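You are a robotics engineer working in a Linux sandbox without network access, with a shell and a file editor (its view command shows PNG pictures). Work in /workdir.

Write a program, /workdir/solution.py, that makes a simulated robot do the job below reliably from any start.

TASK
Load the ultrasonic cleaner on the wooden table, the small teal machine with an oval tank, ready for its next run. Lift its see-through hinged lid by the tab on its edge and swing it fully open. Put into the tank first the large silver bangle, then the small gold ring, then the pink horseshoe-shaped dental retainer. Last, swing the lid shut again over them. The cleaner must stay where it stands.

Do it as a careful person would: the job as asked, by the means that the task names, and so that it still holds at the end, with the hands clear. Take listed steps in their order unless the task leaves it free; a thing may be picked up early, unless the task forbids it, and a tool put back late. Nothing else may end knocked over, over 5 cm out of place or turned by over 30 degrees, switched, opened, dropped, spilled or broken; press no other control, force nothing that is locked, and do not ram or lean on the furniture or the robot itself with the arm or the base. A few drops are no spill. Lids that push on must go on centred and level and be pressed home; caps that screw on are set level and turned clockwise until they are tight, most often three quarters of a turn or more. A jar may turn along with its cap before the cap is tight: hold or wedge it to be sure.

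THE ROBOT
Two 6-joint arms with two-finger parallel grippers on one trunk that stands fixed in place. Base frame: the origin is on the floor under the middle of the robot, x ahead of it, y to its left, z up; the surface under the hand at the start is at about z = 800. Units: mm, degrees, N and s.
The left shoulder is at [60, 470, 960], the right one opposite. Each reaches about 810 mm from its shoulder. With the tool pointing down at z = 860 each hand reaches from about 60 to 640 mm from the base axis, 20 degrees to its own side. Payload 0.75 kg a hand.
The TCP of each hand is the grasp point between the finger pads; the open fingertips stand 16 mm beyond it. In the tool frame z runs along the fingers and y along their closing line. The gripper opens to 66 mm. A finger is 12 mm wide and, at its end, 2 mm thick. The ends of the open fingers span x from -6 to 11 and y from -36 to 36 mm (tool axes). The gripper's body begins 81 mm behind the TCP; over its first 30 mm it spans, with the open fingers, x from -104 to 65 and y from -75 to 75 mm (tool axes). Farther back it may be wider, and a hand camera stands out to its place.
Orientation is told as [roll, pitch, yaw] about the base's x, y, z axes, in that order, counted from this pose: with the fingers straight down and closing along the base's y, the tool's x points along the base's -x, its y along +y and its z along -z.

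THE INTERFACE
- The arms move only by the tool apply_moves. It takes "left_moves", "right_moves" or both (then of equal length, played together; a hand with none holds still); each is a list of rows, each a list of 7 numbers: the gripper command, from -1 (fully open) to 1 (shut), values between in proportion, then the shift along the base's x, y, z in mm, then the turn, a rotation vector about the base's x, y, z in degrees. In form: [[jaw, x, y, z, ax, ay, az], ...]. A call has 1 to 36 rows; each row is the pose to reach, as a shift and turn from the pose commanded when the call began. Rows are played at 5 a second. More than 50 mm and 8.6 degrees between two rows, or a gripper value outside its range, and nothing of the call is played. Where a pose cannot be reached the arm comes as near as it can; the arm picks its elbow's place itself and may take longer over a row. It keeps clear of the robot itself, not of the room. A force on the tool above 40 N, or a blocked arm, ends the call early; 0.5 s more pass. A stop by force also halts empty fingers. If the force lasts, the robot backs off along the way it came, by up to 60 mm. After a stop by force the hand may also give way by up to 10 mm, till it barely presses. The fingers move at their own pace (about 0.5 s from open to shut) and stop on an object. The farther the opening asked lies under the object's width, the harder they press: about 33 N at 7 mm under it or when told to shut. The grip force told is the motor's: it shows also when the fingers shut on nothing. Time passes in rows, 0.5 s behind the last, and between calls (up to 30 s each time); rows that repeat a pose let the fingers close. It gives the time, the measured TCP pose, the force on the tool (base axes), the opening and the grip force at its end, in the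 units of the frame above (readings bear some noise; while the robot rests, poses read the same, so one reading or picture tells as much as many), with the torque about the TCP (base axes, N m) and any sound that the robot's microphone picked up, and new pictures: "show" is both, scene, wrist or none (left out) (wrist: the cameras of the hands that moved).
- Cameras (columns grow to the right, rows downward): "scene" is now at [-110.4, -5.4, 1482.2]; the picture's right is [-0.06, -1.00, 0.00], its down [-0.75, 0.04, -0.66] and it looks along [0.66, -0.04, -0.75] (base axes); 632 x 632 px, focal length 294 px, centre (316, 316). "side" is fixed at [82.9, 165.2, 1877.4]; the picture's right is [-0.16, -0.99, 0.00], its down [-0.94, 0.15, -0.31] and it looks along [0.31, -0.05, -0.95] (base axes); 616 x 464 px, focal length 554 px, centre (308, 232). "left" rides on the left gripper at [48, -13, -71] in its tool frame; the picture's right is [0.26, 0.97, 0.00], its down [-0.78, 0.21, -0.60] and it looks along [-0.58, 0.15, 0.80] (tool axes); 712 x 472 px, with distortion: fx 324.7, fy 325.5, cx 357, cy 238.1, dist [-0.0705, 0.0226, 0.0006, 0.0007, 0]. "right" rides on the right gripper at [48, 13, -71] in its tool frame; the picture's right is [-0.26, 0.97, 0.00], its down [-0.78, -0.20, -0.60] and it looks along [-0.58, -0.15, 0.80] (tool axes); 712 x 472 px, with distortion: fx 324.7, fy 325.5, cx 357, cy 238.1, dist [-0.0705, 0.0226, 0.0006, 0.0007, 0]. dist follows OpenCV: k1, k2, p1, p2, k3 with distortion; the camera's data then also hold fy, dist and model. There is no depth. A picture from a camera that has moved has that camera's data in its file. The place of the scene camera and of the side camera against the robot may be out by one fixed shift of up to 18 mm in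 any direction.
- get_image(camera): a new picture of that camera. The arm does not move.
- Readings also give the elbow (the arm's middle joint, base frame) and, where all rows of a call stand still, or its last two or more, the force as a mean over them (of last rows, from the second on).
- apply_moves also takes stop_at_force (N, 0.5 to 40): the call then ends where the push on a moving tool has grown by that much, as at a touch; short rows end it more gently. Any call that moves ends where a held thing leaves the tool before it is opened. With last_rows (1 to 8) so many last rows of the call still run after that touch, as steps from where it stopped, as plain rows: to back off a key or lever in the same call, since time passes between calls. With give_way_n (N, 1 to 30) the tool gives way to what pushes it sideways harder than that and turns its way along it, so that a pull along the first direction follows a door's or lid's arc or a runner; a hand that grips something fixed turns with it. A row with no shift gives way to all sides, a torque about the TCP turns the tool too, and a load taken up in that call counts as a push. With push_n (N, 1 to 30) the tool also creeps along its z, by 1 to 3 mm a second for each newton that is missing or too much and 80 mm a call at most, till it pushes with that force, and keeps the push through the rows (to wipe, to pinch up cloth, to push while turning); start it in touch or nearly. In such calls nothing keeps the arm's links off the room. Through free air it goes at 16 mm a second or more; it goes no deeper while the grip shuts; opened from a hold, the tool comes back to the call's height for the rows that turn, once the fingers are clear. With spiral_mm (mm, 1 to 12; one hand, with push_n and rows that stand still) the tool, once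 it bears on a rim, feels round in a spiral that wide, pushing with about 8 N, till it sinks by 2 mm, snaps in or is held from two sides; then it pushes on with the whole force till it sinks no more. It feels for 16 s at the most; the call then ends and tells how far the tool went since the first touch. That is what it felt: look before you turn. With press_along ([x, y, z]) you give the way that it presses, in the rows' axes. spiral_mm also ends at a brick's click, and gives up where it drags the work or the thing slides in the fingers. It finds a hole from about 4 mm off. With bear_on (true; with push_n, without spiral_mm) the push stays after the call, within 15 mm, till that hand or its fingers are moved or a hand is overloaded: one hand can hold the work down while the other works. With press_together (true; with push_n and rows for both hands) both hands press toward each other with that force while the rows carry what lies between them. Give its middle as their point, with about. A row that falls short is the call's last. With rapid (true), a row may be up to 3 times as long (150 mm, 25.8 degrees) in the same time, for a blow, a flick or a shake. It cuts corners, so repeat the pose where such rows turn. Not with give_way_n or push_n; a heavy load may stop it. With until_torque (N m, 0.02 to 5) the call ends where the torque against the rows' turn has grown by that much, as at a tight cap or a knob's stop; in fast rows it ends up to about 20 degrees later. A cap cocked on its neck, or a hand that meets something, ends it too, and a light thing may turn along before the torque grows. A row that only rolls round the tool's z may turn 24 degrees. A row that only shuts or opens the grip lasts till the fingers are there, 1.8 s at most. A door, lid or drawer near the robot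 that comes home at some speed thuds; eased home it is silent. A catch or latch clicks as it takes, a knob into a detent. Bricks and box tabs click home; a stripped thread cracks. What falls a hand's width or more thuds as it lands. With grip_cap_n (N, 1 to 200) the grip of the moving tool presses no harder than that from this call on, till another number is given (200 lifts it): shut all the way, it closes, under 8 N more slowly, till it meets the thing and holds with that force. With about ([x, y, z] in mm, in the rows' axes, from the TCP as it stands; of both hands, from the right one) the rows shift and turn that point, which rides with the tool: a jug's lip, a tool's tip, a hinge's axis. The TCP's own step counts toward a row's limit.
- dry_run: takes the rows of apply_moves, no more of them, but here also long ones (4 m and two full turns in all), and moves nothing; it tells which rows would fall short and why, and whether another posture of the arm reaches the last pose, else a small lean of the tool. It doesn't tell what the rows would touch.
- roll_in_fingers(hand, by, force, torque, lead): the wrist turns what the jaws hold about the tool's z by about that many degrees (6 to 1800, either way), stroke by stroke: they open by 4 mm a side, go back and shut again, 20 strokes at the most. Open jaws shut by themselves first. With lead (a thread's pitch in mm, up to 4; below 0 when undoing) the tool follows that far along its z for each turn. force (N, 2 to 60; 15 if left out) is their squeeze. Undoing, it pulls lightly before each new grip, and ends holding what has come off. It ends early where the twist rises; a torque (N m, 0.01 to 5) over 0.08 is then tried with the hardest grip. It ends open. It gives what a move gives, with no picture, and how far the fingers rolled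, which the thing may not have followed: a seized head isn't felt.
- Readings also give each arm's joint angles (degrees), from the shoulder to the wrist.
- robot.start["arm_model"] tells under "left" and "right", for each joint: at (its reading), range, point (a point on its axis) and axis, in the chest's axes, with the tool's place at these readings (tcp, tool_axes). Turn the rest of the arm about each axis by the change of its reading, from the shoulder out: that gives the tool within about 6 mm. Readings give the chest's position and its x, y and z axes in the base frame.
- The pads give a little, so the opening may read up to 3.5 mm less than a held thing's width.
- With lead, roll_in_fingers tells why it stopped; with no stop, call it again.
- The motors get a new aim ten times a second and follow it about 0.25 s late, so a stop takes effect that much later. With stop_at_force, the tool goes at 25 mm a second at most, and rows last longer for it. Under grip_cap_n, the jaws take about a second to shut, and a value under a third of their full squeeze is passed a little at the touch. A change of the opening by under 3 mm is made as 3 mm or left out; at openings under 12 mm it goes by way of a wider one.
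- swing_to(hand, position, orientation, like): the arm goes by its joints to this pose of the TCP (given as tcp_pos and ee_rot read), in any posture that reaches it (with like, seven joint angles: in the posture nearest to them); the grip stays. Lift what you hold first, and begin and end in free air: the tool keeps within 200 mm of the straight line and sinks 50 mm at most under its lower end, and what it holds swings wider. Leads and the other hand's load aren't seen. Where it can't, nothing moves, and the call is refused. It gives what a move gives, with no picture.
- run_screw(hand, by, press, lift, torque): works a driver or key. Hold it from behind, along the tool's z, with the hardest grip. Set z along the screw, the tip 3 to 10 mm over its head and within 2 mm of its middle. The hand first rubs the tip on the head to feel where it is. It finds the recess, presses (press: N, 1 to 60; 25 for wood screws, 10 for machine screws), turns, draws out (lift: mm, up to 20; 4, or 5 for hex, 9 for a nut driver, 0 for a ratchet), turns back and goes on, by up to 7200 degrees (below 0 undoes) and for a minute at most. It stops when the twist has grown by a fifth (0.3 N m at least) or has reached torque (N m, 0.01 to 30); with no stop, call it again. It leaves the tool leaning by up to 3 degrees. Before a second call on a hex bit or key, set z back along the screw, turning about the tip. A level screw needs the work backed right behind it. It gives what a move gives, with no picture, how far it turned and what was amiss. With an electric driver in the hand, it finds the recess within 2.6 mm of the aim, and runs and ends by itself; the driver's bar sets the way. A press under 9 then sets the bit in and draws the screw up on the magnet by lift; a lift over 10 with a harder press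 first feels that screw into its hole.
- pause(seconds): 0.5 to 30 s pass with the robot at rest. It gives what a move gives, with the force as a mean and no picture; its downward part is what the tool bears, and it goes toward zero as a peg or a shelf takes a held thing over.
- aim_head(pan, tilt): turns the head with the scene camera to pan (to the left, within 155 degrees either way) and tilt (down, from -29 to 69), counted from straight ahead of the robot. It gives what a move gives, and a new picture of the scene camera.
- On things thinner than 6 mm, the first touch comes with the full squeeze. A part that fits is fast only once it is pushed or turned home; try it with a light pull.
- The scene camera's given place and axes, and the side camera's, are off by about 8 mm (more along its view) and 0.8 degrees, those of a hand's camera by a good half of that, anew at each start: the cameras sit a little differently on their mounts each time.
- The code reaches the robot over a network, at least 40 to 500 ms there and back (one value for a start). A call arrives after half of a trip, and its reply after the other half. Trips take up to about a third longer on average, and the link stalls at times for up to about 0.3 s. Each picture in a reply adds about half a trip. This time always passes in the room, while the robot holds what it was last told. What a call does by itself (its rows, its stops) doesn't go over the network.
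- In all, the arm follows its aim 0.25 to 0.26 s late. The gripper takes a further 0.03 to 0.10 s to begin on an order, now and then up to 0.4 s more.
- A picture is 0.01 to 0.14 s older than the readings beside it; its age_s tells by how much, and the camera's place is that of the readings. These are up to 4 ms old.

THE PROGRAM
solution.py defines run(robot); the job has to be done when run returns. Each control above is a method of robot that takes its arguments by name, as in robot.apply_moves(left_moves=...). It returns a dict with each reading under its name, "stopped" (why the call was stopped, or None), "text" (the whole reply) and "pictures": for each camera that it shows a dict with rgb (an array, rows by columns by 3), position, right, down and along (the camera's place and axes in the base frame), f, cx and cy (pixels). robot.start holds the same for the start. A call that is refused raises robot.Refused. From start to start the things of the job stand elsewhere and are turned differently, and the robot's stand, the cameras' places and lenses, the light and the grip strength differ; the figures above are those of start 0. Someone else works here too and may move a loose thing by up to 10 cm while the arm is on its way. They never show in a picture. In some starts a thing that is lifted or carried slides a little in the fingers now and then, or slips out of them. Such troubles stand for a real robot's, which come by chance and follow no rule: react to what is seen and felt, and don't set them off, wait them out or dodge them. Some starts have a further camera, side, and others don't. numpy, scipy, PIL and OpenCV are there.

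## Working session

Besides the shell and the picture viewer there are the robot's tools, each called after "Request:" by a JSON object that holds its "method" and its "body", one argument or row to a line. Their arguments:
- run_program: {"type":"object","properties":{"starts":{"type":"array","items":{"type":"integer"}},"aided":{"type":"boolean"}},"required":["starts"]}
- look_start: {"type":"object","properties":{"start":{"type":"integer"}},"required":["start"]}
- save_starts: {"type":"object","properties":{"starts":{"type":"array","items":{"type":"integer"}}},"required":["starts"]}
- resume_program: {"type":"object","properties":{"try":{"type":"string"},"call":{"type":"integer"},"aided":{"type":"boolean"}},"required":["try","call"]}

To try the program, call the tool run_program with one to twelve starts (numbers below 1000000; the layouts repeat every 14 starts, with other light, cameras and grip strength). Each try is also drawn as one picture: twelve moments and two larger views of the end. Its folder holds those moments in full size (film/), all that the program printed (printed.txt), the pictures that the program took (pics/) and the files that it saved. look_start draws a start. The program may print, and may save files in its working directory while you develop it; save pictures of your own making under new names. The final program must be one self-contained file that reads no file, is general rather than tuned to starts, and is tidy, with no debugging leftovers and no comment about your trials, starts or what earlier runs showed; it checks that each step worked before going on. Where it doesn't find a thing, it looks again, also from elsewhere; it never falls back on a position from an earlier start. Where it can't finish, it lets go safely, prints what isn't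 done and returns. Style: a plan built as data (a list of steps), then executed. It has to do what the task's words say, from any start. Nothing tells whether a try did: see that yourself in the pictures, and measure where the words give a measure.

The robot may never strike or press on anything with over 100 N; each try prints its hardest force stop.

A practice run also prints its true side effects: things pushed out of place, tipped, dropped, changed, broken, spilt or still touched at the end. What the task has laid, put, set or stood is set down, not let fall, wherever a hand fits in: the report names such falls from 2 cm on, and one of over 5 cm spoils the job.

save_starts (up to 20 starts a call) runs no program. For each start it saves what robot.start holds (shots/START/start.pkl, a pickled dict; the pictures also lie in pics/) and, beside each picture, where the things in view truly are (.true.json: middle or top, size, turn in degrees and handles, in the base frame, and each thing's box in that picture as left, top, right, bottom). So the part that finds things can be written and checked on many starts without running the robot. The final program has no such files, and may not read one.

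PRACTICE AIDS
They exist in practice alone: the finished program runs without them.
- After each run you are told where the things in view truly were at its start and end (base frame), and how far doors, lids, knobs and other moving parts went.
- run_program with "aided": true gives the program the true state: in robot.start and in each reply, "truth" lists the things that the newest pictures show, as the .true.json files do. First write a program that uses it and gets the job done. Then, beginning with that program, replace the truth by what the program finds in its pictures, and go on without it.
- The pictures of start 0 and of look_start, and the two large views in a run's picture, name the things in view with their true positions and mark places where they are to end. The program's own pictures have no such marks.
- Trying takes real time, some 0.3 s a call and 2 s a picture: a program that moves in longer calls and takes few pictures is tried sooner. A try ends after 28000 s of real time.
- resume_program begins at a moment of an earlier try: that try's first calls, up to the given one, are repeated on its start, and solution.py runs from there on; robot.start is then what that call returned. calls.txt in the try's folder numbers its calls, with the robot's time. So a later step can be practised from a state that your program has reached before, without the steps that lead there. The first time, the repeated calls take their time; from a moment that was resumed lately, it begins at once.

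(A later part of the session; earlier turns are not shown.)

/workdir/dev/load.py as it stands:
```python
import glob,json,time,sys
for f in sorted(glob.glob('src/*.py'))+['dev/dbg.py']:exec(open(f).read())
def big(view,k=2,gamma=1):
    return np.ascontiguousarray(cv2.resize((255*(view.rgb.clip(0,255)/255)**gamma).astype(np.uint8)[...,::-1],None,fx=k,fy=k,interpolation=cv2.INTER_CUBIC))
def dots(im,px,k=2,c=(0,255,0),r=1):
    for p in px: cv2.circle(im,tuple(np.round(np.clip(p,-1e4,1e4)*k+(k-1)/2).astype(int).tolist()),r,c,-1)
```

Request:
{"method": "run_program", "body": {
  "starts": [3010,3012,3014,3019],
  "aided": true
}}

```text
start 3010: the program ran to its end; ended at 825 s after 289 calls; force stops 0; side effects: bangle was dropped, not set down; silver bangle was let fall 10 cm into its place; picture: runs/058_start3010/film.png
truly, at the start (base frame, mm): ultrasonic cleaner lid middle [425.0, -16.0, 915.0], turned to -0.0 degrees (shut 0.0, open 100.0); silver bangle middle [385.0, -262.0, 803.0], turned 166.0 degrees; ultrasonic cleaner middle [417.0, -25.0, 856.0], turned -42.0 degrees; gold ring middle [564.0, -267.0, 802.0], turned 71.0 degrees; dental retainer middle [491.0, 175.0, 805.0], turned 33.0 degrees; ultrasonic start button middle [407.0, -103.0, 859.0], slid to -0.0 (shut 0.0, open 4.0)
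truly, at the end (base frame, mm): ultrasonic cleaner lid middle [478.0, 44.0, 979.0], turned to 100.0 degrees (shut 0.0, open 100.0); silver bangle middle [387.0, -124.0, 830.0], turned 132.0 degrees; ultrasonic cleaner middle [417.0, -25.0, 856.0], turned -42.0 degrees; gold ring middle [564.0, -267.0, 802.0], turned 71.0 degrees; dental retainer middle [491.0, 175.0, 805.0], turned 33.0 degrees
truly, parts that move: ultrasonic cleaner lid turns from 0 (shut) to 100 (open) degrees: -0 at the start, -0 to 100 on the way, 100 at the end; ultrasonic start button slides from 0 (shut) to 4 (open) mm: -0 at the start, -0 to -0 on the way, -0 at the end
the injected move of silver bangle [99.5 10.4  0. ]
Trouble: the silver bangle is no longer where it was
the injected slip of silver bangle 0.55 [418.1 -92.3 944.1]
Trouble: the arm was stopped on its way
the silver bangle slipped out of the fingers
Trouble: the silver bangle is no longer where it was
Trouble: the silver bangle was not found
Trouble: the silver bangle is no longer where it was
Trouble: the silver bangle was not found
Trouble: the silver bangle is no longer where it was
Trouble: the silver bangle was not found
Not done: put the silver bangle into the tank; put the gold ring into the tank; put the dental retainer into the tank; swing the l

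start 3012: the program ran to its end; ended at 759 s after 279 calls; force stops 0; side effects: gold ring was dropped, not set down; gold ring was let fall 10 cm into its place; picture: runs/058_start3012/film.png
truly, at the start (base frame, mm): ultrasonic cleaner lid middle [467.0, 48.0, 914.0], turned to -0.0 degrees (shut 0.0, open 100.0); silver bangle middle [328.0, -210.0, 803.0], turned -174.0 degrees; ultrasonic cleaner middle [454.0, 47.0, 855.0], turned -85.0 degrees; gold ring middle [492.0, -87.0, 802.0], turned -147.0 degrees; dental retainer middle [487.0, 220.0, 805.0], turned -54.0 degrees; ultrasonic start button middle [394.0, -4.0, 859.0], slid to -0.0 (shut 0.0, open 4.0)
truly, at the end (base frame, mm): ultrasonic cleaner lid middle [469.0, 50.0, 914.0], turned to -0.0 degrees (shut 0.0, open 100.0); silver bangle middle [480.0, 33.0, 863.0], turned -177.0 degrees; ultrasonic cleaner middle [456.0, 49.0, 855.0], turned -85.0 degrees; gold ring middle [454.0, 3.0, 865.0], turned 151.0 degrees; dental retainer middle [471.0, 85.0, 865.0], turned -50.0 degrees
truly, parts that move: ultrasonic cleaner lid turns from 0 (shut) to 100 (open) degrees: -0 at the start, -0 to 100 on the way, -0 at the end; ultrasonic start button slides from 0 (shut) to 4 (open) mm: -0 at the start, -0 to -0 on the way, -0 at the end
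the injected move of silver bangle [  2.4 100.    0. ]
Trouble: the silver bangle is no longer where it was
the injected slip of silver bangle 0.55 [430.8 -40.4 949.5]
Trouble: the arm was stopped on its way
the silver bangle slipped out of the fingers
the injected move of gold ring [  2.1 -50.    0. ]
Trouble: the gold ring has been moved
the injected slip of gold ring 1.0 [455.8  15.3 964.1]
Trouble: the arm was stopped on its way
the gold ring slipped out of the fingers
the injected move of dental retainer [-99.5  10.3   0. ]
Trouble: the dental retainer has been moved
the injected slip of dental retainer 0.05 [493.2 216.1 856.2]
Trouble: the arm was stopped on its way
the dental retainer slipped out of the fingers

start 3014: the program ran to its end; ended at 702 s after 284 calls; force stops 0; side effects: gold ring was dropped, not set down; gold ring was let fall 8 cm into its place; picture: runs/058_start3014/film.png
truly, at the start (base frame, mm): ultrasonic cleaner lid middle [358.0, 85.0, 914.0], turned to -0.0 degrees (shut 0.0, open 100.0); silver bangle middle [333.0, -158.0, 803.0], turned -134.0 degrees; ultrasonic cleaner middle [369.0, 79.0, 855.0], turned 63.0 degrees; gold ring middle [548.0, -36.0, 802.0], turned -82.0 degrees; dental retainer middle [405.0, 299.0, 805.0], turned -29.0 degrees; ultrasonic cleaner plug middle [298.0, 222.0, 821.0], turned 0.0 degrees; ultrasonic cleaner cord middle [275.0, 145.0, 822.0]; ultrasonic start button middle [448.0, 90.0, 859.0], slid to -0.0 (shut 0.0, open 4.0)
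truly, at the end (base frame, mm): ultrasonic cleaner lid middle [354.0, 85.0, 914.0], turned to -0.0 degrees (shut 0.0, open 100.0); silver bangle middle [361.0, 114.0, 863.0], turned 23.0 degrees; ultrasonic cleaner middle [366.0, 79.0, 855.0], turned 62.0 degrees; gold ring middle [361.0, 67.0, 862.0], turned 8.0 degrees; dental retainer middle [326.0, 64.0, 865.0], turned -81.0 degrees; ultrasonic cleaner plug middle [298.0, 222.0, 821.0], turned -1.0 degrees
truly, parts that move: ultrasonic cleaner lid turns from 0 (shut) to 100 (open) degrees: -0 at the start, -0 to 100 on the way, -0 at the end; ultrasonic start button slides from 0 (shut) to 4 (open) mm: -0 at the start, -0 to -0 on the way, -0 at the end
the injected move of silver bangle [ 37.9 -32.6   0. ]
Trouble: the silver bangle is no longer where it was
the injected slip of silver bangle 0.55 [352.4  -3.  947.7]
Trouble: the arm was stopped on its way
the silver bangle slipped out of the fingers
the injected move of gold ring [-11.  -99.4   0. ]
Trouble: the gold ring has been moved
the injected slip of gold ring 1.0 [362.2  71.7 953.5]
Trouble: the arm was stopped on its way
the gold ring slipped out of the fingers
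the injected move of dental retainer [-49.6  -6.2   0. ]
Trouble: the dental retainer is no longer where it was
the injected slip of dental retainer 0.05 [401.1 300.3 849.6]
Trouble: the arm was stopped on its way
the dental retainer slipped out of the fingers

start 3019: the program ran to its end; ended at 712 s after 270 calls; force stops 0; side effects: none; picture: runs/058_start3019/film.png
truly, at the start (base frame, mm): ultrasonic cleaner lid middle [391.0, 108.0, 915.0], turned to -0.0 degrees (shut 0.0, open 100.0); silver bangle middle [370.0, -189.0, 803.0], turned -120.0 degrees; ultrasonic cleaner middle [392.0, 96.0, 856.0], turned 1.0 degrees; gold ring middle [576.0, -116.0, 802.0], turned 82.0 degrees; dental retainer middle [398.0, 239.0, 805.0], turned -56.0 degrees; ultrasonic cleaner plug middle [471.0, 240.0, 821.0], turned 0.0 degrees; ultrasonic start button middle [438.0, 32.0, 859.0], slid to -0.0 (shut 0.0, open 4.0); ultrasonic cleaner cord middle [473.0, 157.0, 812.0]
truly, at the end (base frame, mm): ultrasonic cleaner lid middle [391.0, 108.0, 915.0], turned to -0.0 degrees (shut 0.0, open 100.0); silver bangle middle [360.0, 105.0, 864.0], turned -93.0 degrees; ultrasonic cleaner middle [392.0, 96.0, 856.0], turned 1.0 degrees; gold ring middle [391.0, 141.0, 863.0], turned -101.0 degrees; dental retainer middle [435.0, 114.0, 866.0], turned 132.0 degrees; ultrasonic cleaner plug middle [471.0, 240.0, 821.0], turned 0.0 degrees
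truly, parts that move: ultrasonic cleaner lid turns from 0 (shut) to 100 (open) degrees: -0 at the start, -0 to 100 on the way, -0 at the end; ultrasonic start button slides from 0 (shut) to 4 (open) mm: -0 at the start, -0 to -0 on the way, -0 at the end
the injected move of silver bangle [ -6.2 -13.7   0. ]
the injected slip of silver bangle 0.3 [379.3 -63.  916.5]
Trouble: the arm was stopped on its way
the silver bangle slipped out of the fingers
the injected move of gold ring [-28.4 -95.9   0. ]
Trouble: the gold ring is no longer where it was
the injected slip of gold ring 0.55 [490.1  -7.2 931.3]
Trouble: the arm was stopped on its way
the gold ring slipped out of the fingers
the injected move of dental retainer [10.3 48.9  0. ]
Trouble: the dental retainer has been moved
Trouble: there is no clear way for the left arm
```

```bash
cd /workdir; grep -A45 "injected slip" runs/058_start3010/trace.txt | grep -v "near\|ANYHOW" | cut -c1-170; grep -n "find silver" runs/058_start3010/trace.txt | awk '{print $2}' | sed -n 8,14p | tr '\n' ' '
```

```text
the injected slip of silver bangle 0.55 [418.1 -92.3 944.1]
Trouble: the arm was stopped on its way
the silver bangle slipped out of the fingers
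  inspected: lid 100.0 +- 0.5 [422.9 -20.3 799.8] -41.0
  #15 find silver bangle reach 200 score 0.36 at [ 406.2 -110.8  800. ] yaw 0 ('err', array([19.2, 13.2]))
t=194 pick silver bangle right tilt 45 cost 377 + 77 dark 228
  #16 find silver bangle reach 130 score 0.30 at [407.2 -99.7 800. ] yaw 0 ('err', array([20.2, 24.3]))
Trouble: the silver bangle is no longer where it was
  inspected: lid 100.0 +- 0.4 [422.9 -20.  799.8] -41.0
  #18 find silver bangle reach 200 score 0.35 at [ 402.5 -108.4  800. ] yaw 0 ('err', array([15.5, 15.6]))
  #18 find silver bangle reach 340 score 0.29 at [ 451.5 -139.4  800. ] yaw 0 ('err', array([ 64.5, -15.4]))
  #19 find silver bangle reach 200 score 0.25 at [561.3 -18.1 800. ] yaw 0 ('err', array([174.3, 105.9]))
  #20 find silver bangle reach 95 score 0.11 at [435.4  16.6 860.5] yaw -41 ('err', array([ 48.4, 140.6]))
  #21 find silver bangle reach 95 score 0.15 at [410.   11.3 860.4] yaw -41 ('err', array([ 23. , 135.3]))
  #22 find silver bangle reach 200 score 0.32 at [411.3 -93.9 800. ] yaw 0 ('err', array([24.3, 30.1]))
  #23 find silver bangle reach 200 score 0.31 at [413.  -93.5 800. ] yaw 0 ('err', array([26. , 30.5]))
  mount 0.99 [-8.7  5.9  6.6]
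  inspected: lid 100.0 +- 0.3 [423.1 -17.4 799. ] -41.2
  #26 find silver bangle reach 200 score 0.30 at [502.6 173.  800. ] yaw 0 ('err', array([115.6, 297. ]))
  #27 find silver bangle reach 200 score 0.33 at [499.5 174.2 800. ] yaw 0 ('err', array([112.5, 298.2]))
  #28 find silver bangle reach 200 score 0.28 at [247.7  26.  800. ] yaw 0 ('err', array([-139.3,  150. ]))
  #29 find silver bangle reach 200 score 0.29 at [ 474.7 -159.4  800. ] yaw 0 ('err', array([ 87.7, -35.4]))
  #30 find silver bangle reach 200 score 0.17 at [693.3 -63.9 800. ] yaw 0 ('err', array([306.3,  60.1]))
  #31 find silver bangle reach 200 score 0.31 at [693.  -55.5 800. ] yaw 0 ('err', array([306. ,  68.5]))
  #32 find silver bangle reach 200 score 0.23 at [642.3 278.8 800. ] yaw 0 ('err', array([255.3, 402.8]))
  #33 find silver bangle reach 200 score 0.25 at [502.9 172.4 800. ] yaw 0 ('err', array([115.9, 296.4]))
  #34 find silver bangle reach 200 score 0.24 at [562.1 -10.5 800. ] yaw 0 ('err', array([175.1, 113.5]))
  #35 find silver bangle reach 200 score 0.24 at [561.8 -10.6 800. ] yaw 0 ('err', array([174.8, 113.4]))
Trouble: the silver bangle was not found
  inspected: lid 100.0 +- 0.3 [422.4 -17.6 799. ] -41.2
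  #37 find silver bangle reach 200 score 0.36 at [ 404.2 -108.8  800. ] yaw 0 ('err', array([17.2, 15.2]))
t=429 pick silver bangle right tilt 45 cost 330 + 62 dark 243
  #38 find silver bangle reach 130 score 0.32 at [ 403.1 -100.5  800. ] yaw 0 ('err', array([16.1, 23.5]))
Trouble: the silver bangle is no longer where it was
  inspected: lid 100.0 +- 0.2 [422.2 -17.7 799. ] -41.2
  #40 find silver bangle reach 200 score 0.35 at [408.  -98.4 800. ] yaw 0 ('err', array([21. , 25.6]))
#12 #13 #15 #16 #18 #18 #19 
```

```bash
cd /workdir && cat dev/showlog.py; OMP_NUM_THREADS=1 python3 dev/showlog.py v/a.png 058_start3010:15 058_start3010:16; grep -B8 -A3 "no clear way" runs/058_start3019/trace.txt | cut -c1-160
```

```text
exec(open('dev/load.py').read())
# showlog out.png run:idx ...
ims=[]
for a in sys.argv[2:]:
    r,i=a.split(':');d=pickle.load(open(f'runs/{r}/log.pkl','rb'))[int(i)]
    v=View(d['pictures'][d['hand']]);im=big(v,1);cv2.putText(im,a+' '+d['tag'],(5,18),0,.6,(0,0,255),2);ims.append(im)
while len(ims)%2: ims.append(0*ims[0])
cv2.imwrite(sys.argv[1],np.vstack([np.hstack(ims[k:k+2]) for k in range(0,len(ims),2)]))
  #43 find dental retainer reach 200 score 0.73 at [385.5 226.1 800. ] yaw -57 ('err', array([-0. , -4.5]))
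t=556 pick dental retainer left tilt 18 cost 18 + 37 dark 409
  #44 find dental retainer reach 130 score 0.75 at [384.7 227.7 800. ] yaw -62 ('err', array([-0.8, -2.9]))
  #45 find dental retainer reach 60 score 0.63 at [385.  228.6 800. ] yaw -63 ('err', array([-0.6, -2. ]))
  touched -1.8 [ 0.2 -0.3 -1.8] heights [ 4.2  2.  -0.7 -1.8 -1.9] fz [ 3.8  5.4  6.3 10.  15. ] f [ 1.   0.3 15. ]
  #46 find dental retainer reach 60 score 0.61 at [386.3 228.3 800. ] yaw -64 ('err', array([ 0.8, -2.3]))
  grip 10.5 [-2.2, 1.2, -0.3] 17.6
t=589 set [40.  17.  70.6] width 10.5
Trouble: there is no clear way for the left arm
  #47 near left share 0.69 n 228 clear 110 lid 102.5 [ 0.1 -2.2  0.6] [ 0.2 -0.4 -0.4] (100.0, [392.0, 96.0, 856.0], 1.0, 1)
  #47 ANYHOW left share 0.69 n 228 clear 110 lid 102.5 [ 0.1 -2.2  0.6] [ 0.2 -0.4 -0.4] (100.0, [392.0, 96.0, 856.0], 1.0, 1)
  #48 near left share 0.73 n 206 clear 100 lid 101.8 [ 0.3  0.3 -1.7] [ 0.1 -0.6  0.1] (100.0, [392.0, 96.0, 856.0], 1.0, 1)
```

View /workdir/v/a.png

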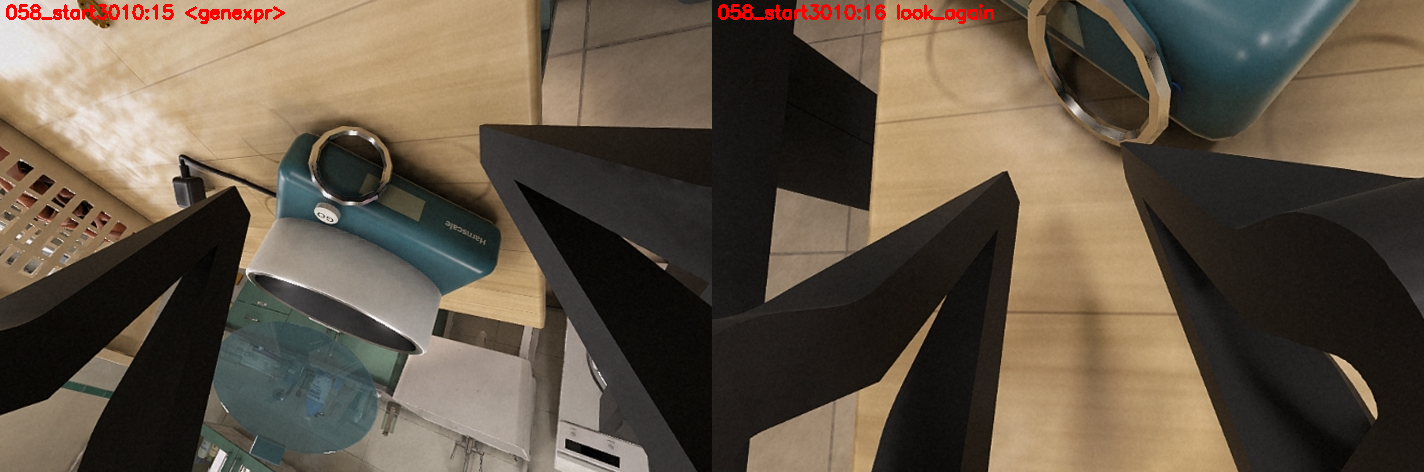

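```bash
cd /workdir; cat build.sh; wc -l src/*.py; cat src/a_geo.py src/b_arm.py
```

```text
#!/bin/sh
cd /workdir
if [ "$1" = final ]; then cat src/*.py > solution.py; else cat src/*.py dev/dbg.py dev/hooks.py > solution.py; fi
python3 -c "import ast;ast.parse(open('solution.py').read())"
   87 src/a_geo.py
  189 src/b_arm.py
  329 src/c_vis.py
  195 src/d_room.py
  148 src/d_things.py
  228 src/e_plan.py
  392 src/f_hand.py
   41 src/g_run.py
 1609 total
import cv2
import numpy as np
from scipy.spatial import cKDTree
from scipy.spatial.transform import Rotation


class Trouble(Exception):
    """A step could not be done."""


# ---------------------------------------------------------------- geometry (mm, degrees)

inv, norm = np.linalg.inv, np.linalg.norm
UP = np.array([0.0, 0.0, 1.0])
TOOL_DOWN = np.diag([-1.0, 1.0, -1.0])


def turn(vector):
    """Rotation matrix of a rotation vector."""
    return Rotation.from_rotvec(np.array(vector, float), degrees=True).as_matrix()


def turn_vector(matrix):
    return Rotation.from_matrix(matrix).as_rotvec(degrees=True)


def about(axis, angle):
    """Rotation matrices about a coordinate axis, for one angle or an array of them."""
    a = np.radians(np.asarray(angle, float))
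    i, j = (axis + 1) % 3, (axis + 2) % 3
    R = np.zeros(a.shape + (3, 3))
    R[..., axis, axis] = 1
    R[..., i, i] = R[..., j, j] = np.cos(a)
    R[..., j, i], R[..., i, j] = np.sin(a), -np.sin(a)
    return R


def pose(R=np.eye(3), p=(0, 0, 0)):
    R, p = np.asarray(R, float), np.asarray(p, float)
    T = np.zeros(np.broadcast_shapes(R.shape[:-2], p.shape[:-1]) + (4, 4))
    T[..., :3, :3], T[..., :3, 3], T[..., 3, 3] = R, p, 1
    return T


def apply(T, points):
    """Points carried by a pose; an array of poses gives one set of points for each."""
    points = np.asarray(points, float)
    if points.ndim == 1:
        return T[..., :3, :3] @ points + T[..., :3, 3]
    return points @ np.swapaxes(T[..., :3, :3], -1, -2) + T[..., None, :3, 3]


def nudge(x, centre=np.zeros(3)):
    """The motion that shifts by x[:3] and turns by x[3:] about a centre."""
    R = turn(x[3:6])
    return pose(R, x[:3] + centre - R @ centre)


def axes_matrix(*columns):
    u, _, v = np.linalg.svd(np.array(columns, float).T)
    return u @ v


def grid(*axes):
    """All combinations of the given values, one flat array for each axis."""
    return [g.ravel() for g in np.meshgrid(*[np.asarray(a, float) for a in axes], indexing="ij")]


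def heading(vector):
    return np.degrees(np.arctan2(vector[..., 1], vector[..., 0]))


def wrap(angle):
    return (angle + 180) % 360 - 180


def oval(a, b, z, centre=(0, 0), n=48):
    t = np.arange(n) * 2 * np.pi / n
    return np.stack([centre[0] + a * np.cos(t), centre[1] + b * np.sin(t), np.full(n, float(z))], 1)


def rounded_box(low, high, radius):
    low, high = np.array(low) + radius, np.array(high) - radius
    u, v = np.radians(grid(np.linspace(0, 90, 5), np.linspace(0, 90, 5)))
    octant = radius * np.stack([np.cos(u) * np.cos(v), np.sin(u) * np.cos(v), np.sin(v)], 1)
    corners = np.stack(grid([-1, 1], [-1, 1], [-1, 1]), 1)
    return np.concatenate([np.where(c > 0, high, low) + octant * c for c in corners])


# ---------------------------------------------------------------- the arms

UPPER_ARM, FOREARM, HAND, SHOULDER_BEND = 305.9, 300.0, 200.0, 11.3
JOINT_LOW = np.array([-170.0, -98, 22, -165, 14, -168])
JOINT_HIGH = np.array([170.0, 64, 165, 165, 120, 168])
JOINT_FRICTION = np.array([0.21, 1.14, 0.46, 0.19, 0.27, 0.2])
JOINT_SLACK = np.array([0.04, 0.05, 0.06, 0.15, 0.1, 0.3])
JOINT_JITTER = np.array([0.08, 0.2, 0.35, 0.15, 0.35, 0.2])
JAW_OPEN = 66.0
FINGERTIP = np.array([2.5, 0.0, 16.5])


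def easing(n):
    """Shares of a way for n even steps, the last of them split so that the arm comes to rest softly."""
    return np.r_[1:n, [n - 0.35] * (n > 1), n][:, None] / n


class Arm:
    """One arm. Its poses and joints are the true ones as far as they are known: readings plus offsets."""

    def __init__(self, robot, side):
        self.robot, self.side = robot, side
        self.sign = 1 if side == "right" else -1
        model = robot.start["arm_model"][side]
        self.shoulder = np.array(robot.start["chest position"]) + model["point"][1]
        self.offsets = np.zeros(6)
        self.mount, self.mount_share, self.measured = None, 0.0, False
        self.opening, self.load, self.held = JAW_OPEN, None, None
        self.shunned = []
        self.read(robot.start)
        self.command = self.reading.copy()
        self.lag = np.stack([np.zeros(6), JOINT_FRICTION], 1)
        self.lag_doubt = np.array([np.diag([0.5 ** 2, (0.2 * f) ** 2]) for f in JOINT_FRICTION])
        self.way = np.zeros(6)

    def links(self, q):
        """Elbow, wrist and tool pose at these joint angles."""
        q = np.asarray(q, float)
        waist = about(2, self.sign * q[..., 0])
        elbow = self.shoulder + UPPER_ARM * (waist @ about(1, q[..., 1] + SHOULDER_BEND))[..., 2]
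        forearm = waist @ about(1, q[..., 1] + q[..., 2])
        wrist = elbow + FOREARM * forearm[..., 2]
        R = forearm @ about(2, self.sign * q[..., 3]) @ about(1, q[..., 4]) @ about(2, self.sign * q[..., 5])
        return elbow, wrist, pose(R, wrist + HAND * R[..., 2])

    def forward(self, q):
        return self.links(q)[2]

    def inverse(self, T):
        """Joint angles for tool poses; a pose out of reach gives the stretched arm."""
        w = T[..., :3, 3] - HAND * T[..., :3, 2] - self.shoulder
        d = norm(w, axis=-1)

        def corner(near, far):
            return np.degrees(np.arccos(np.clip((near ** 2 + d ** 2 - far ** 2) / (2 * near * d), -1, 1)))

        slope = np.degrees(np.arccos(w[..., 2] / d))
        shoulder = slope - corner(UPPER_ARM, FOREARM) - SHOULDER_BEND
        forearm = slope + corner(FOREARM, UPPER_ARM)
        M = np.swapaxes(about(2, heading(w)) @ about(1, forearm), -1, -2) @ T[..., :3, :3]
        roll, spin = heading(M[..., 2]), np.degrees(np.arctan2(M[..., 2, 1], -M[..., 2, 0]))
        bend = np.degrees(np.arccos(np.clip(M[..., 2, 2], -1, 1)))
        return np.stack([self.sign * heading(w), shoulder, forearm - shoulder,
                         self.sign * roll, bend, self.sign * spin], -1)

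    @staticmethod
    def room(q):
        """How many degrees the tightest joint has left."""
        return np.minimum(q - JOINT_LOW, JOINT_HIGH - q).min(-1)

    @property
    def joints(self):
        return self.motors + self.offsets

    @property
    def pose(self):
        return self.forward(self.joints)

    def read(self, reply):
        R = Rotation.from_euler("xyz", reply[self.side + "_ee_rot"], degrees=True).as_matrix()
        self.reading = pose(R @ TOOL_DOWN, reply[self.side + "_tcp_pos"])
        self.motors = self.inverse(self.reading)
        self.width = reply[self.side + "_grip_width"]
        self.reply = reply

    def play(self, targets, **options):
        """Send commanded poses as rows, adding rows between those that lie too far apart."""
        jaw = float(np.clip(1 - 2 * self.opening / JAW_OPEN, -1, 1))
        poses = [self.command]
        for T in targets:
            last = poses[-1]
            shift, spin = T[:3, 3] - last[:3, 3], turn_vector(T[:3, :3] @ last[:3, :3].T)
            n = int(max(norm(shift) / 46, norm(spin) / 7.5)) + 1
            poses += [pose(turn(spin * k / n) @ last[:3, :3], last[:3, 3] + shift * k / n) for k in range(1, n + 1)]
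        poses = poses[1:]
        while poses:
            spins = [turn_vector(T[:3, :3] @ self.command[:3, :3].T) for T in poses[:36]]
            count = next((k for k, spin in enumerate(spins) if norm(spin) > 75), len(spins))
            rows = [[jaw, *map(float, T[:3, 3] - self.command[:3, 3]), *map(float, spin)]
                    for T, spin in zip(poses[:count], spins)]
            self.read(self.robot.apply_moves(**{self.side + "_moves": rows}, **options))
            self.command, poses = poses[count - 1], poses[count:]
            if self.reply["stopped"] or "out of reach" in self.reply["text"]:
                self.anchor()
                return False
        return True

    def anchor(self):
        """Command the present pose outright, since rows only tell changes of the commanded pose."""
        self.way[:] = 0
        self.command = self.lead(self.motors)
        angles = Rotation.from_matrix(self.command[:3, :3] @ TOOL_DOWN).as_euler("xyz", degrees=True)
        self.read(self.robot.swing_to(hand=self.side, position=self.command[:3, 3].tolist(), orientation=angles.tolist(),
                                      like=list(self.reply[self.side + "_joint angles"])))

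    def sag(self, q):
        """How far gravity takes each joint past its command."""
        elbow, _, T = self.links(q)
        outward = about(2, self.sign * q[0])[:, 0]
        levers = (T[:3, 3] - [self.shoulder, elbow]) @ outward
        return np.r_[0, levers * [0.0034, 0.0018] - [0.4, 0.2], 0, 0, 0]

    def lead(self, q):
        """The pose to command for these motor angles: each joint is led by as much as holds it back."""
        return self.forward(q - self.sag(q) - self.lag[:, 0] + self.way * self.lag[:, 1])

    def follow(self, path, learn=True, **options):
        """Pass through joint angles, one row each."""
        began, at, targets = self.motors, self.motors.copy(), []
        for q in np.atleast_2d(path) - self.offsets:
            moving = np.abs(q - at) > JOINT_SLACK
            self.way = np.where(moving, np.sign(q - at), 0.7 * self.way)
            at = np.where(moving, q, at)
            targets.append(self.lead(at))
        if not self.play(targets, **options):
            return False
        if learn:
            self.learn_lag(np.abs(self.motors - began).sum())
        return True

    def learn_lag(self, travel):
        """Update each joint's bias and friction from how far it stayed behind its command."""
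        behind = self.motors - self.inverse(self.command) - self.sag(self.motors)
        self.lag_doubt[:, 0, 0] += (0.03 + 0.002 * travel) ** 2
        for j in np.flatnonzero(np.abs(self.way) == 1):
            h = np.array([1.0, -self.way[j]])
            gain = self.lag_doubt[j] @ h / (h @ self.lag_doubt[j] @ h + JOINT_JITTER[j] ** 2)
            self.lag[j] += gain * (behind[j] - h @ self.lag[j])
            self.lag_doubt[j] -= np.outer(gain, h @ self.lag_doubt[j])
        self.lag[:, 1] = np.clip(self.lag[:, 1], 0.6 * JOINT_FRICTION, 1.7 * JOINT_FRICTION)

    def line(self, target, step, start=None):
        """Joint angles along the straight line to a pose."""
        start = self.pose if start is None else start
        shift, spin = target[:3, 3] - start[:3, 3], turn_vector(target[:3, :3] @ start[:3, :3].T)
        n = int(max(norm(shift) / step, norm(spin) / (0.4 * step))) + 1
        t = easing(n)
        return self.inverse(pose(turn(spin * t) @ start[:3, :3], start[:3, 3] + shift * t))

    def miss(self, target):
        return apply(target, FINGERTIP) - apply(self.pose, FINGERTIP)

    def reach(self, target, step, within):
        """Go straight to a pose and correct until the fingertips are there. Gives the distance that is left."""
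        for _ in range(6):
            if not self.follow(self.line(target, step)):
                return np.inf
            left = norm(self.miss(target))
            if left < within:
                break
        return left

    def ease(self):
        """Stop pushing: command the joints to where they stand. The waist bears no weight, so it needs no bias."""
        self.way[:], self.lag[0, 0] = 0, 0
        self.play([self.lead(self.motors)] * 2)

    def open(self, opening):
        if opening != self.opening:
            self.opening, self.load, self.held = opening, None, None
            self.play([self.command] * 4)

    def grip(self, force):
        self.opening = 0.0
        if not self.play([self.command] * 7, grip_cap_n=force):
            self.play([self.command] * 7)
        return self.width
```

```bash
cd /workdir; cat src/f_hand.py src/g_run.py
```

```text
# ---------------------------------------------------------------- the work

PARKED = np.array([0.0, -20, 90, 0, 105, 0])
SEARCH_PLACES = [np.array([x, y, TABLE]) for x in (380, 580) for y in (-200, 200, 0)]
FOUND, FOUND_IN_TANK, FOUND_AGAIN = 0.45, 0.4, 0.36


class Worker:
    def __init__(self, robot):
        self.robot = robot
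        self.arms = [Arm(robot, side) for side in ("left", "right")]
        self.scene = Scene(self.arms)
        self.random = np.random.default_rng(0)
        self.hints = {}
        self.source = self.set_style = None

    # Moving

    @staticmethod
    def move(arm, path):
        if not arm.follow(path):
            raise Trouble("the %s arm was stopped on its way" % arm.side)

    def travel(self, arm, goal):
        self.move(arm, plan_travel(self.scene, arm, goal, self.random))

    def go(self, arm, target, step, within):
        if arm.reach(target, step, within) > 2.7 * within:
            raise Trouble("the %s hand did not get to its place" % arm.side)

    def withdraw(self, arm):
        """Take a hand that is close to something straight out into free air."""
        start, points = arm.pose, outline(arm)

        def merit(way):
            return np.minimum(self.scene.clearance(arm, way, points), 25).mean() - 3 * short(arm.room(way).min(), 0)

        if self.scene.clearance(arm, arm.joints, points) < 20:
            ends = backed(start, 80), raised(start, 80), raised(backed(start, 40), 40)
            arm.follow(max((arm.line(T, 8) for T in ends), key=merit))

    def park(self, arm):
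        if np.abs(arm.joints - PARKED).max() > 8:
            self.travel(arm, PARKED)

    def use(self, arm):
        """Park the other arm; measure a new arm's joint offsets against the cleaner; settle any doubt about that."""
        self.park(self.arms[1 - self.arms.index(arm)])
        if not arm.measured:
            self.inspect(arm, looks=2, lid_matters=False)
            arm.measured = True
        if not self.scene.sure:
            self.inspect(arm)

    def nearest_arm(self, place):
        return min(self.arms, key=lambda arm: norm(place - arm.shoulder))

    # Looking

    def survey(self):
        """A picture of the table from the head, with both arms out of the way."""
        for arm in self.arms:
            self.park(arm)
        return View(self.robot.aim_head(pan=0, tilt=48)["pictures"]["scene"])

    def picture(self, arm):
        arm.play([arm.command], show="wrist")
        view = View(arm.reply["pictures"][arm.side])
        if arm.mount_share < 0.9 and arm.width > JAW_OPEN - 3:
            mount, share = fit_mount([view], arm.width, inv(arm.reading) @ view.pose)
            if share >= arm.mount_share:
                arm.mount, arm.mount_share = mount, share
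        view.pose = arm.pose @ arm.mount
        hide_fingers(view, arm.mount, arm.width)
        return view

    def look(self, arm, target, distance, tried):
        """A picture of a place from a side that is not among those tried."""
        tried.append(plan_look(self.scene, arm, target, distance, tried, self.random))
        self.travel(arm, tried[-1])
        return self.picture(arm)

    def sight_cleaner(self, arm, view):
        """Correct the scene by a picture of the cleaner from close by. Tells whether it was where it was expected."""
        seen = sight_near(view, self.scene.cleaner, self.scene.lid)
        off = norm(apply(view.pose @ seen.pose, CLEANER_MIDDLE) - apply(self.scene.cleaner, CLEANER_MIDDLE))
        good = seen.count > 40 and seen.share > (0.42 if off < 6 and seen.count > 100 else 0.52)
        if good:
            self.scene.take_sighting(arm, seen)
            view.pose = arm.pose @ arm.mount
        return good

    def take_aim(self, arm):
        if not self.sight_cleaner(arm, self.picture(arm)):
            self.withdraw(arm)
            self.inspect(arm)
            raise Trouble("the cleaner did not look as expected")

    def inspect(self, arm, looks=1, lid_matters=True):
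        """Look the cleaner over from a distance so many times; a look that leaves the lid in doubt counts half."""
        scene, tried = self.scene, []
        scene.sure = False
        for _ in range(looks + 3):
            middle = apply(scene.cleaner, CLEANER_MIDDLE + scene.lid * np.array([0, 0.3, 0.55]))
            seen = sight_anyhow(self.look(arm, middle, 260 + 0.4 * scene.lid, tried), scene.cleaner, scene.lid)
            if seen.plausible:
                scene.take_sighting(arm, seen)
                looks -= 0.5 if lid_matters and not seen.certain else 1
            if looks <= 0:
                scene.sure = True
                return
        raise Trouble("the cleaner and its lid were not seen clearly")

    def guess_place(self, view, thing):
        """Where a picture from the head suggests that a thing lies."""
        hide_cleaner(view, self.scene.cleaner, self.scene.lid)
        return apply(table_view(view, thing, (520, 0), 340).find(thing, self.random)[0], thing.middle)

    def spot(self, view, thing, centre, reach):
        """Look for a thing on the table round a place, and note where it lies. Tells whether it was seen."""
        scene = self.scene
        hide_cleaner(view, scene.cleaner, scene.lid)
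        top = table_view(view, thing, centre, reach)
        T, score = top.find(thing, self.random)
        if score < (FOUND_AGAIN if norm((apply(T, thing.middle) - self.hints[thing])[:2]) < 25 else FOUND):
            return False
        if thing.span == 360:
            T[:3, :3] = np.eye(3)
        scene.lying[thing], self.hints[thing] = T, apply(T, thing.middle)
        if reach > 150:
            dark = top.dark_spots()
            scene.dark_spots = dark[plan_distance(dark, apply(T, thing.wire)) > thing.wall + 4]
        return True

    def spot_in_tank(self, arm, view, thing):
        scene = self.scene
        self.sight_cleaner(arm, view)
        T, score = tank_view(view, thing, scene.cleaner).find(thing, self.random)
        if score >= FOUND_IN_TANK:
            scene.loaded[thing] = inv(scene.cleaner) @ T
        return thing in scene.loaded

    def look_in_tank(self, arm, thing, looks):
        target, tried = apply(self.scene.cleaner, np.r_[TANK_MIDDLE, TANK_FLOOR]), []
        return any(self.spot_in_tank(arm, self.look(arm, target, 240, tried), thing) for _ in range(looks))

    def look_on_table(self, thing, place, looks=1):
        arm, tried = self.nearest_arm(place), []
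        self.use(arm)
        return any(self.spot(self.look(arm, place, 280, tried), thing, place, 200) for _ in range(looks))

    def find(self, thing):
        """Look where the thing was last seen, where the head sees it, in the tank, and then all over the table."""
        self.scene.lying.pop(thing, None)
        if self.look_on_table(thing, self.hints[thing]):
            return
        if self.look_on_table(thing, self.guess_place(self.survey(), thing)):
            return
        arm = self.nearest_arm(self.scene.cleaner[:3, 3])
        self.use(arm)
        if self.look_in_tank(arm, thing, 2):
            return
        if not any(self.look_on_table(thing, place, 2) for place in SEARCH_PLACES):
            raise Trouble("the %s was not found" % thing.name)

    # The steps of the job

    def find_cleaner(self):
        scene = self.scene
        for arm in self.arms:
            arm.anchor()
            arm.open(JAW_OPEN)
        overview = self.survey()
        for place in cleaner_places(overview):
            arm, tried = self.nearest_arm(place), []
            self.park(self.arms[1 - self.arms.index(arm)])
            scene.set_cleaner(place, 0)
            for _ in range(2):
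                view = self.look(arm, place + CLEANER_MIDDLE, 290, tried)
                seen = search_cleaner(view, place, scene.lid)
                if seen.share > 0.65 and seen.count > 100:
                    T = view.pose @ seen.pose
                    scene.set_cleaner(T[:3, 3], heading(T[:3, 0]))
                    scene.take_sighting(arm, seen)
                    self.use(arm)
                    self.hints = {thing: self.guess_place(overview, thing) for thing in THINGS}
                    return
        raise Trouble("the cleaner was not found")

    def swing_lid(self, goal, tolerance):
        """Carry the lid by its tab to an angle, stroke by stroke, until it is seen there."""
        if not self.scene.sure:
            self.use(self.nearest_arm(self.scene.cleaner[:3, 3]))
        for _ in range(4):
            if abs(self.scene.lid - goal) < tolerance:
                return
            stroke = plan_stroke(self.scene, goal, self.random)
            self.pinch_tab(stroke)
            try:
                self.carry_tab(stroke)
            finally:
                self.leave_tab(stroke)
            self.inspect(stroke.arm)
        raise Trouble("the lid stands at %.0f degrees" % self.scene.lid)

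    def pinch_tab(self, stroke):
        scene, arm = self.scene, stroke.arm

        def at_tab(back):
            return scene.cleaner @ stroke.poses(scene.lid, back)[0]

        self.use(arm)
        arm.open(JAW_OPEN)
        self.travel(arm, arm.inverse(at_tab(45)))
        self.take_aim(arm)
        self.go(arm, at_tab(18), 10, 3.5)
        self.take_aim(arm)
        for allowed in (3.2, 3.8, 5.5):
            self.go(arm, at_tab(0), 6, 1.7)
            if abs(arm.grip(22) - TAB_WIDTH) < 4 and norm(arm.miss(at_tab(0))) < allowed:
                return
            arm.open(JAW_OPEN)
        raise Trouble("the fingers did not close on the lid's tab")

    def carry_tab(self, stroke):
        """Follow the tab's arc in short steps, each from where the pads have got to.

        Near the top they bear down on the lid a little, since a pull there would lift and drag the cleaner."""
        scene, arm = self.scene, stroke.arm

        def pads():
            return apply(inv(scene.cleaner) @ arm.pose, PAD_POINT)

        def elevation(point):
            return np.degrees(np.arctan2(point[2] - HINGE[2], HINGE[1] - point[1]))

        stroke.pinch = apply(inv(lid_pose(scene.lid)), pads())
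        end = {0: -1.5, LID_OPEN: LID_OPEN + 2}.get(stroke.end, stroke.end)
        stops = np.linspace(scene.lid, stroke.end, int(abs(stroke.end - scene.lid) / 10) + 2)
        for stop in [*stops[1:], end]:
            angles = np.linspace(scene.lid, stop, 5)[1:]
            stretch = norm((pads() - HINGE)[1:]) - norm((stroke.pinch - HINGE)[1:])
            outward = np.clip((angles - 60) / 25, 0, 1) * np.clip(stretch - 4, -8, -2)
            arm.lag_doubt[:, 0, 0] += 0.15 ** 2
            moved = arm.follow(arm.inverse(scene.cleaner @ stroke.poses(angles, outward=outward)), learn=stop < 68)
            scene.lid = float(np.clip(elevation(pads()) - elevation(stroke.pinch), 0, LID_OPEN))
            if not moved or abs(arm.width - TAB_WIDTH) > 4:
                arm.shunned.append(arm.joints)
                return

    def leave_tab(self, stroke):
        scene, arm = self.scene, stroke.arm
        arm.ease()
        arm.open(JAW_OPEN)
        scene.loosen(2, lid=3)
        scene.sure = False
        here, lifted, away = [scene.cleaner @ stroke.poses(scene.lid, *off)[0] for off in ((0, 0), (0, 9), (45, 9))]
        lifted, away = [pose(p=(T - here)[:3, 3]) @ arm.pose for T in (lifted, away)]
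        arm.follow(np.concatenate([arm.line(lifted, 5), arm.line(away, 8, lifted)]))

    def load(self, thing):
        """Put a thing into the tank, and see that it lies there."""
        arm = next((arm for arm in self.arms if arm.load), None)
        if arm is None and thing not in self.scene.loaded:
            self.swing_lid(LID_OPEN, 12.0)
            self.find(thing)
            if thing in self.scene.lying:
                arm = self.pick(thing)
        if arm:
            self.set_down(arm)
            self.check_tank(arm, thing)

    def pick(self, thing):
        scene = self.scene
        arm, grasp, self.set_style = plan_pick(scene, thing, self.random)
        planned = scene.lying[thing]

        def look_again(reach):
            if not self.spot(self.picture(arm), thing, self.hints[thing], reach):
                raise Trouble("the %s is no longer where it was" % thing.name)
            if np.abs(apply(scene.lying[thing], thing.wire) - apply(planned, thing.wire)).max() > 20:
                raise Trouble("the %s has been moved" % thing.name)
            return scene.lying[thing] @ grasp

        self.use(arm)
        arm.open(thing.opening)
        self.travel(arm, arm.inverse(backed(planned @ grasp, 70)))
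        self.go(arm, backed(look_again(130), 25), 10, 3.5)
        target = look_again(60)
        for too_high in (2.5, 4.0, 8.0, 12.0):
            on_table = self.touch_down(arm, target) < too_high
            if on_table:
                scene.take_touch(arm)
            if self.spot(self.picture(arm), thing, self.hints[thing], 60):
                target = scene.lying[thing] @ grasp
            miss = np.abs(arm.miss(target) @ arm.pose[:3, :3])
            if on_table and (miss < ([3.5, 4.5, 4] if thing.small else [6, 6, 5])).all():
                break
            arm.follow(arm.line(raised(arm.pose, 12), 6))
        else:
            raise Trouble("the fingers did not get round the %s" % thing.name)
        if not 0.4 * thing.wall < arm.grip(20) < thing.wall + 4.5:
            raise Trouble("the fingers did not close on the %s" % thing.name)
        arm.load, arm.held, self.source = thing, inv(grasp), target
        del scene.lying[thing]
        arm.follow(arm.line(raised(arm.pose, 45), 8))
        self.check_load(arm)
        return arm

    def touch_down(self, arm, grasp):
        """Lower the fingertips in steps until they sink no more. Gives how far above the pose they rest."""
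        self.go(arm, raised(grasp, 8), 6, 1.7)
        heights = [np.inf, np.inf]
        for depth in np.arange(-4, 20, 2.5):
            moved = arm.follow(arm.inverse(raised(grasp, -depth)), learn=False)
            heights.append(-arm.miss(grasp)[2])
            if not moved or (heights[-1] + depth > 3.5 and heights[-3] - heights[-1] < 2):
                arm.ease()
                return -arm.miss(grasp)[2]
        raise Trouble("the table was not felt")

    def check_load(self, arm):
        """Note a thing that has left the fingers, with where to look for it."""
        thing = arm.load
        if thing and arm.width < 0.4 * thing.wall:
            self.hints[thing] = np.r_[apply(arm.pose @ arm.held, thing.middle)[:2], TABLE]
            arm.load = None
            raise Trouble("the %s slipped out of the fingers" % thing.name)

    def set_down(self, arm):
        scene = self.scene
        self.use(arm)
        if scene.lid < LID_OPEN - 20:
            self.put_back()
            raise Trouble("the lid is not open")
        T = plan_set(scene, arm, self.set_style, self.random)
        self.travel(arm, arm.inverse(backed(scene.cleaner @ T, 100)))
        self.take_aim(arm)
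        self.go(arm, backed(scene.cleaner @ T, 60), 10, 3.5)
        self.take_aim(arm)
        self.lower(arm, scene.cleaner @ T)
        if not arm.follow(arm.line(backed(scene.cleaner @ T, 100), 8)):
            self.move(arm, arm.line(backed(scene.cleaner @ T, 100), 4))

    def lower(self, arm, target):
        """Bring what the hand holds down to a pose, and let go of it there."""
        for aside, above in ((4, 3), (6, 4), (10, 8), (12, 12)):
            self.move(arm, arm.line(raised(target, 1), 7))
            self.check_load(arm)
            miss = arm.miss(target)
            if norm(miss[:2]) < aside and -miss[2] < above:
                return arm.open(arm.load.wall + RELEASE_PLAY)
        raise Trouble("the %s did not get down to its place" % arm.load.name)

    def check_tank(self, arm, thing):
        if not self.spot_in_tank(arm, self.picture(arm), thing):
            arm.open(JAW_OPEN)
            if not self.look_in_tank(arm, thing, 4):
                raise Trouble("the %s is not seen in the tank" % thing.name)

    def clear_hands(self):
        for arm in self.arms:
            self.withdraw(arm)
            self.park(arm)
            arm.open(JAW_OPEN)

    # After trouble

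    def recover(self):
        """Get the hands into free air, remembering the postures in which it went wrong."""
        self.scene.sure = False
        for arm in self.arms:
            try:
                self.check_load(arm)
            except Trouble as trouble:
                print(trouble)
            if np.abs(arm.joints - PARKED).max() > 8:
                arm.shunned.append(arm.joints)
            if not arm.load and arm.opening == 0:
                arm.open(min(arm.width + 12, JAW_OPEN))
            self.withdraw(arm)
            if not arm.load:
                arm.open(JAW_OPEN)

    def put_back(self):
        """Set a thing that is still held down where it was taken."""
        for arm in self.arms:
            if arm.load:
                self.travel(arm, arm.inverse(raised(self.source, 45)))
                self.lower(arm, self.source)


# ---------------------------------------------------------------- the plan

# Each step: what it achieves, its method, the method's arguments, and how often it may be tried.
PLAN = [
    ("find the cleaner", Worker.find_cleaner, (), 3),
    ("swing the lid fully open", Worker.swing_lid, (LID_OPEN, 3.0), 4),
    ("put the silver bangle into the tank", Worker.load, (BANGLE,), 8),
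    ("put the gold ring into the tank", Worker.load, (RING,), 8),
    ("put the dental retainer into the tank", Worker.load, (RETAINER,), 8),
    ("swing the lid shut", Worker.swing_lid, (0.0, 1.5), 4),
    ("take the hands clear", Worker.clear_hands, (), 3),
]


def attempt(worker, method, arguments=()):
    """Try a method of the worker once. Tells whether it worked."""
    try:
        method(worker, *arguments)
    except (Trouble, worker.robot.Refused) as trouble:
        print("Trouble:", trouble)
        return False
    return True


def run(robot):
    worker = Worker(robot)
    for index, (name, method, arguments, tries) in enumerate(PLAN):
        for _ in range(tries):
            if attempt(worker, method, arguments):
                break
            attempt(worker, Worker.recover)
        else:
            attempt(worker, Worker.put_back)
            attempt(worker, Worker.clear_hands)
            print("Not done:", "; ".join(step[0] for step in PLAN[index:]))
            return
        print("Done:", name)
        for arm in worker.arms:
            arm.shunned.clear()
```

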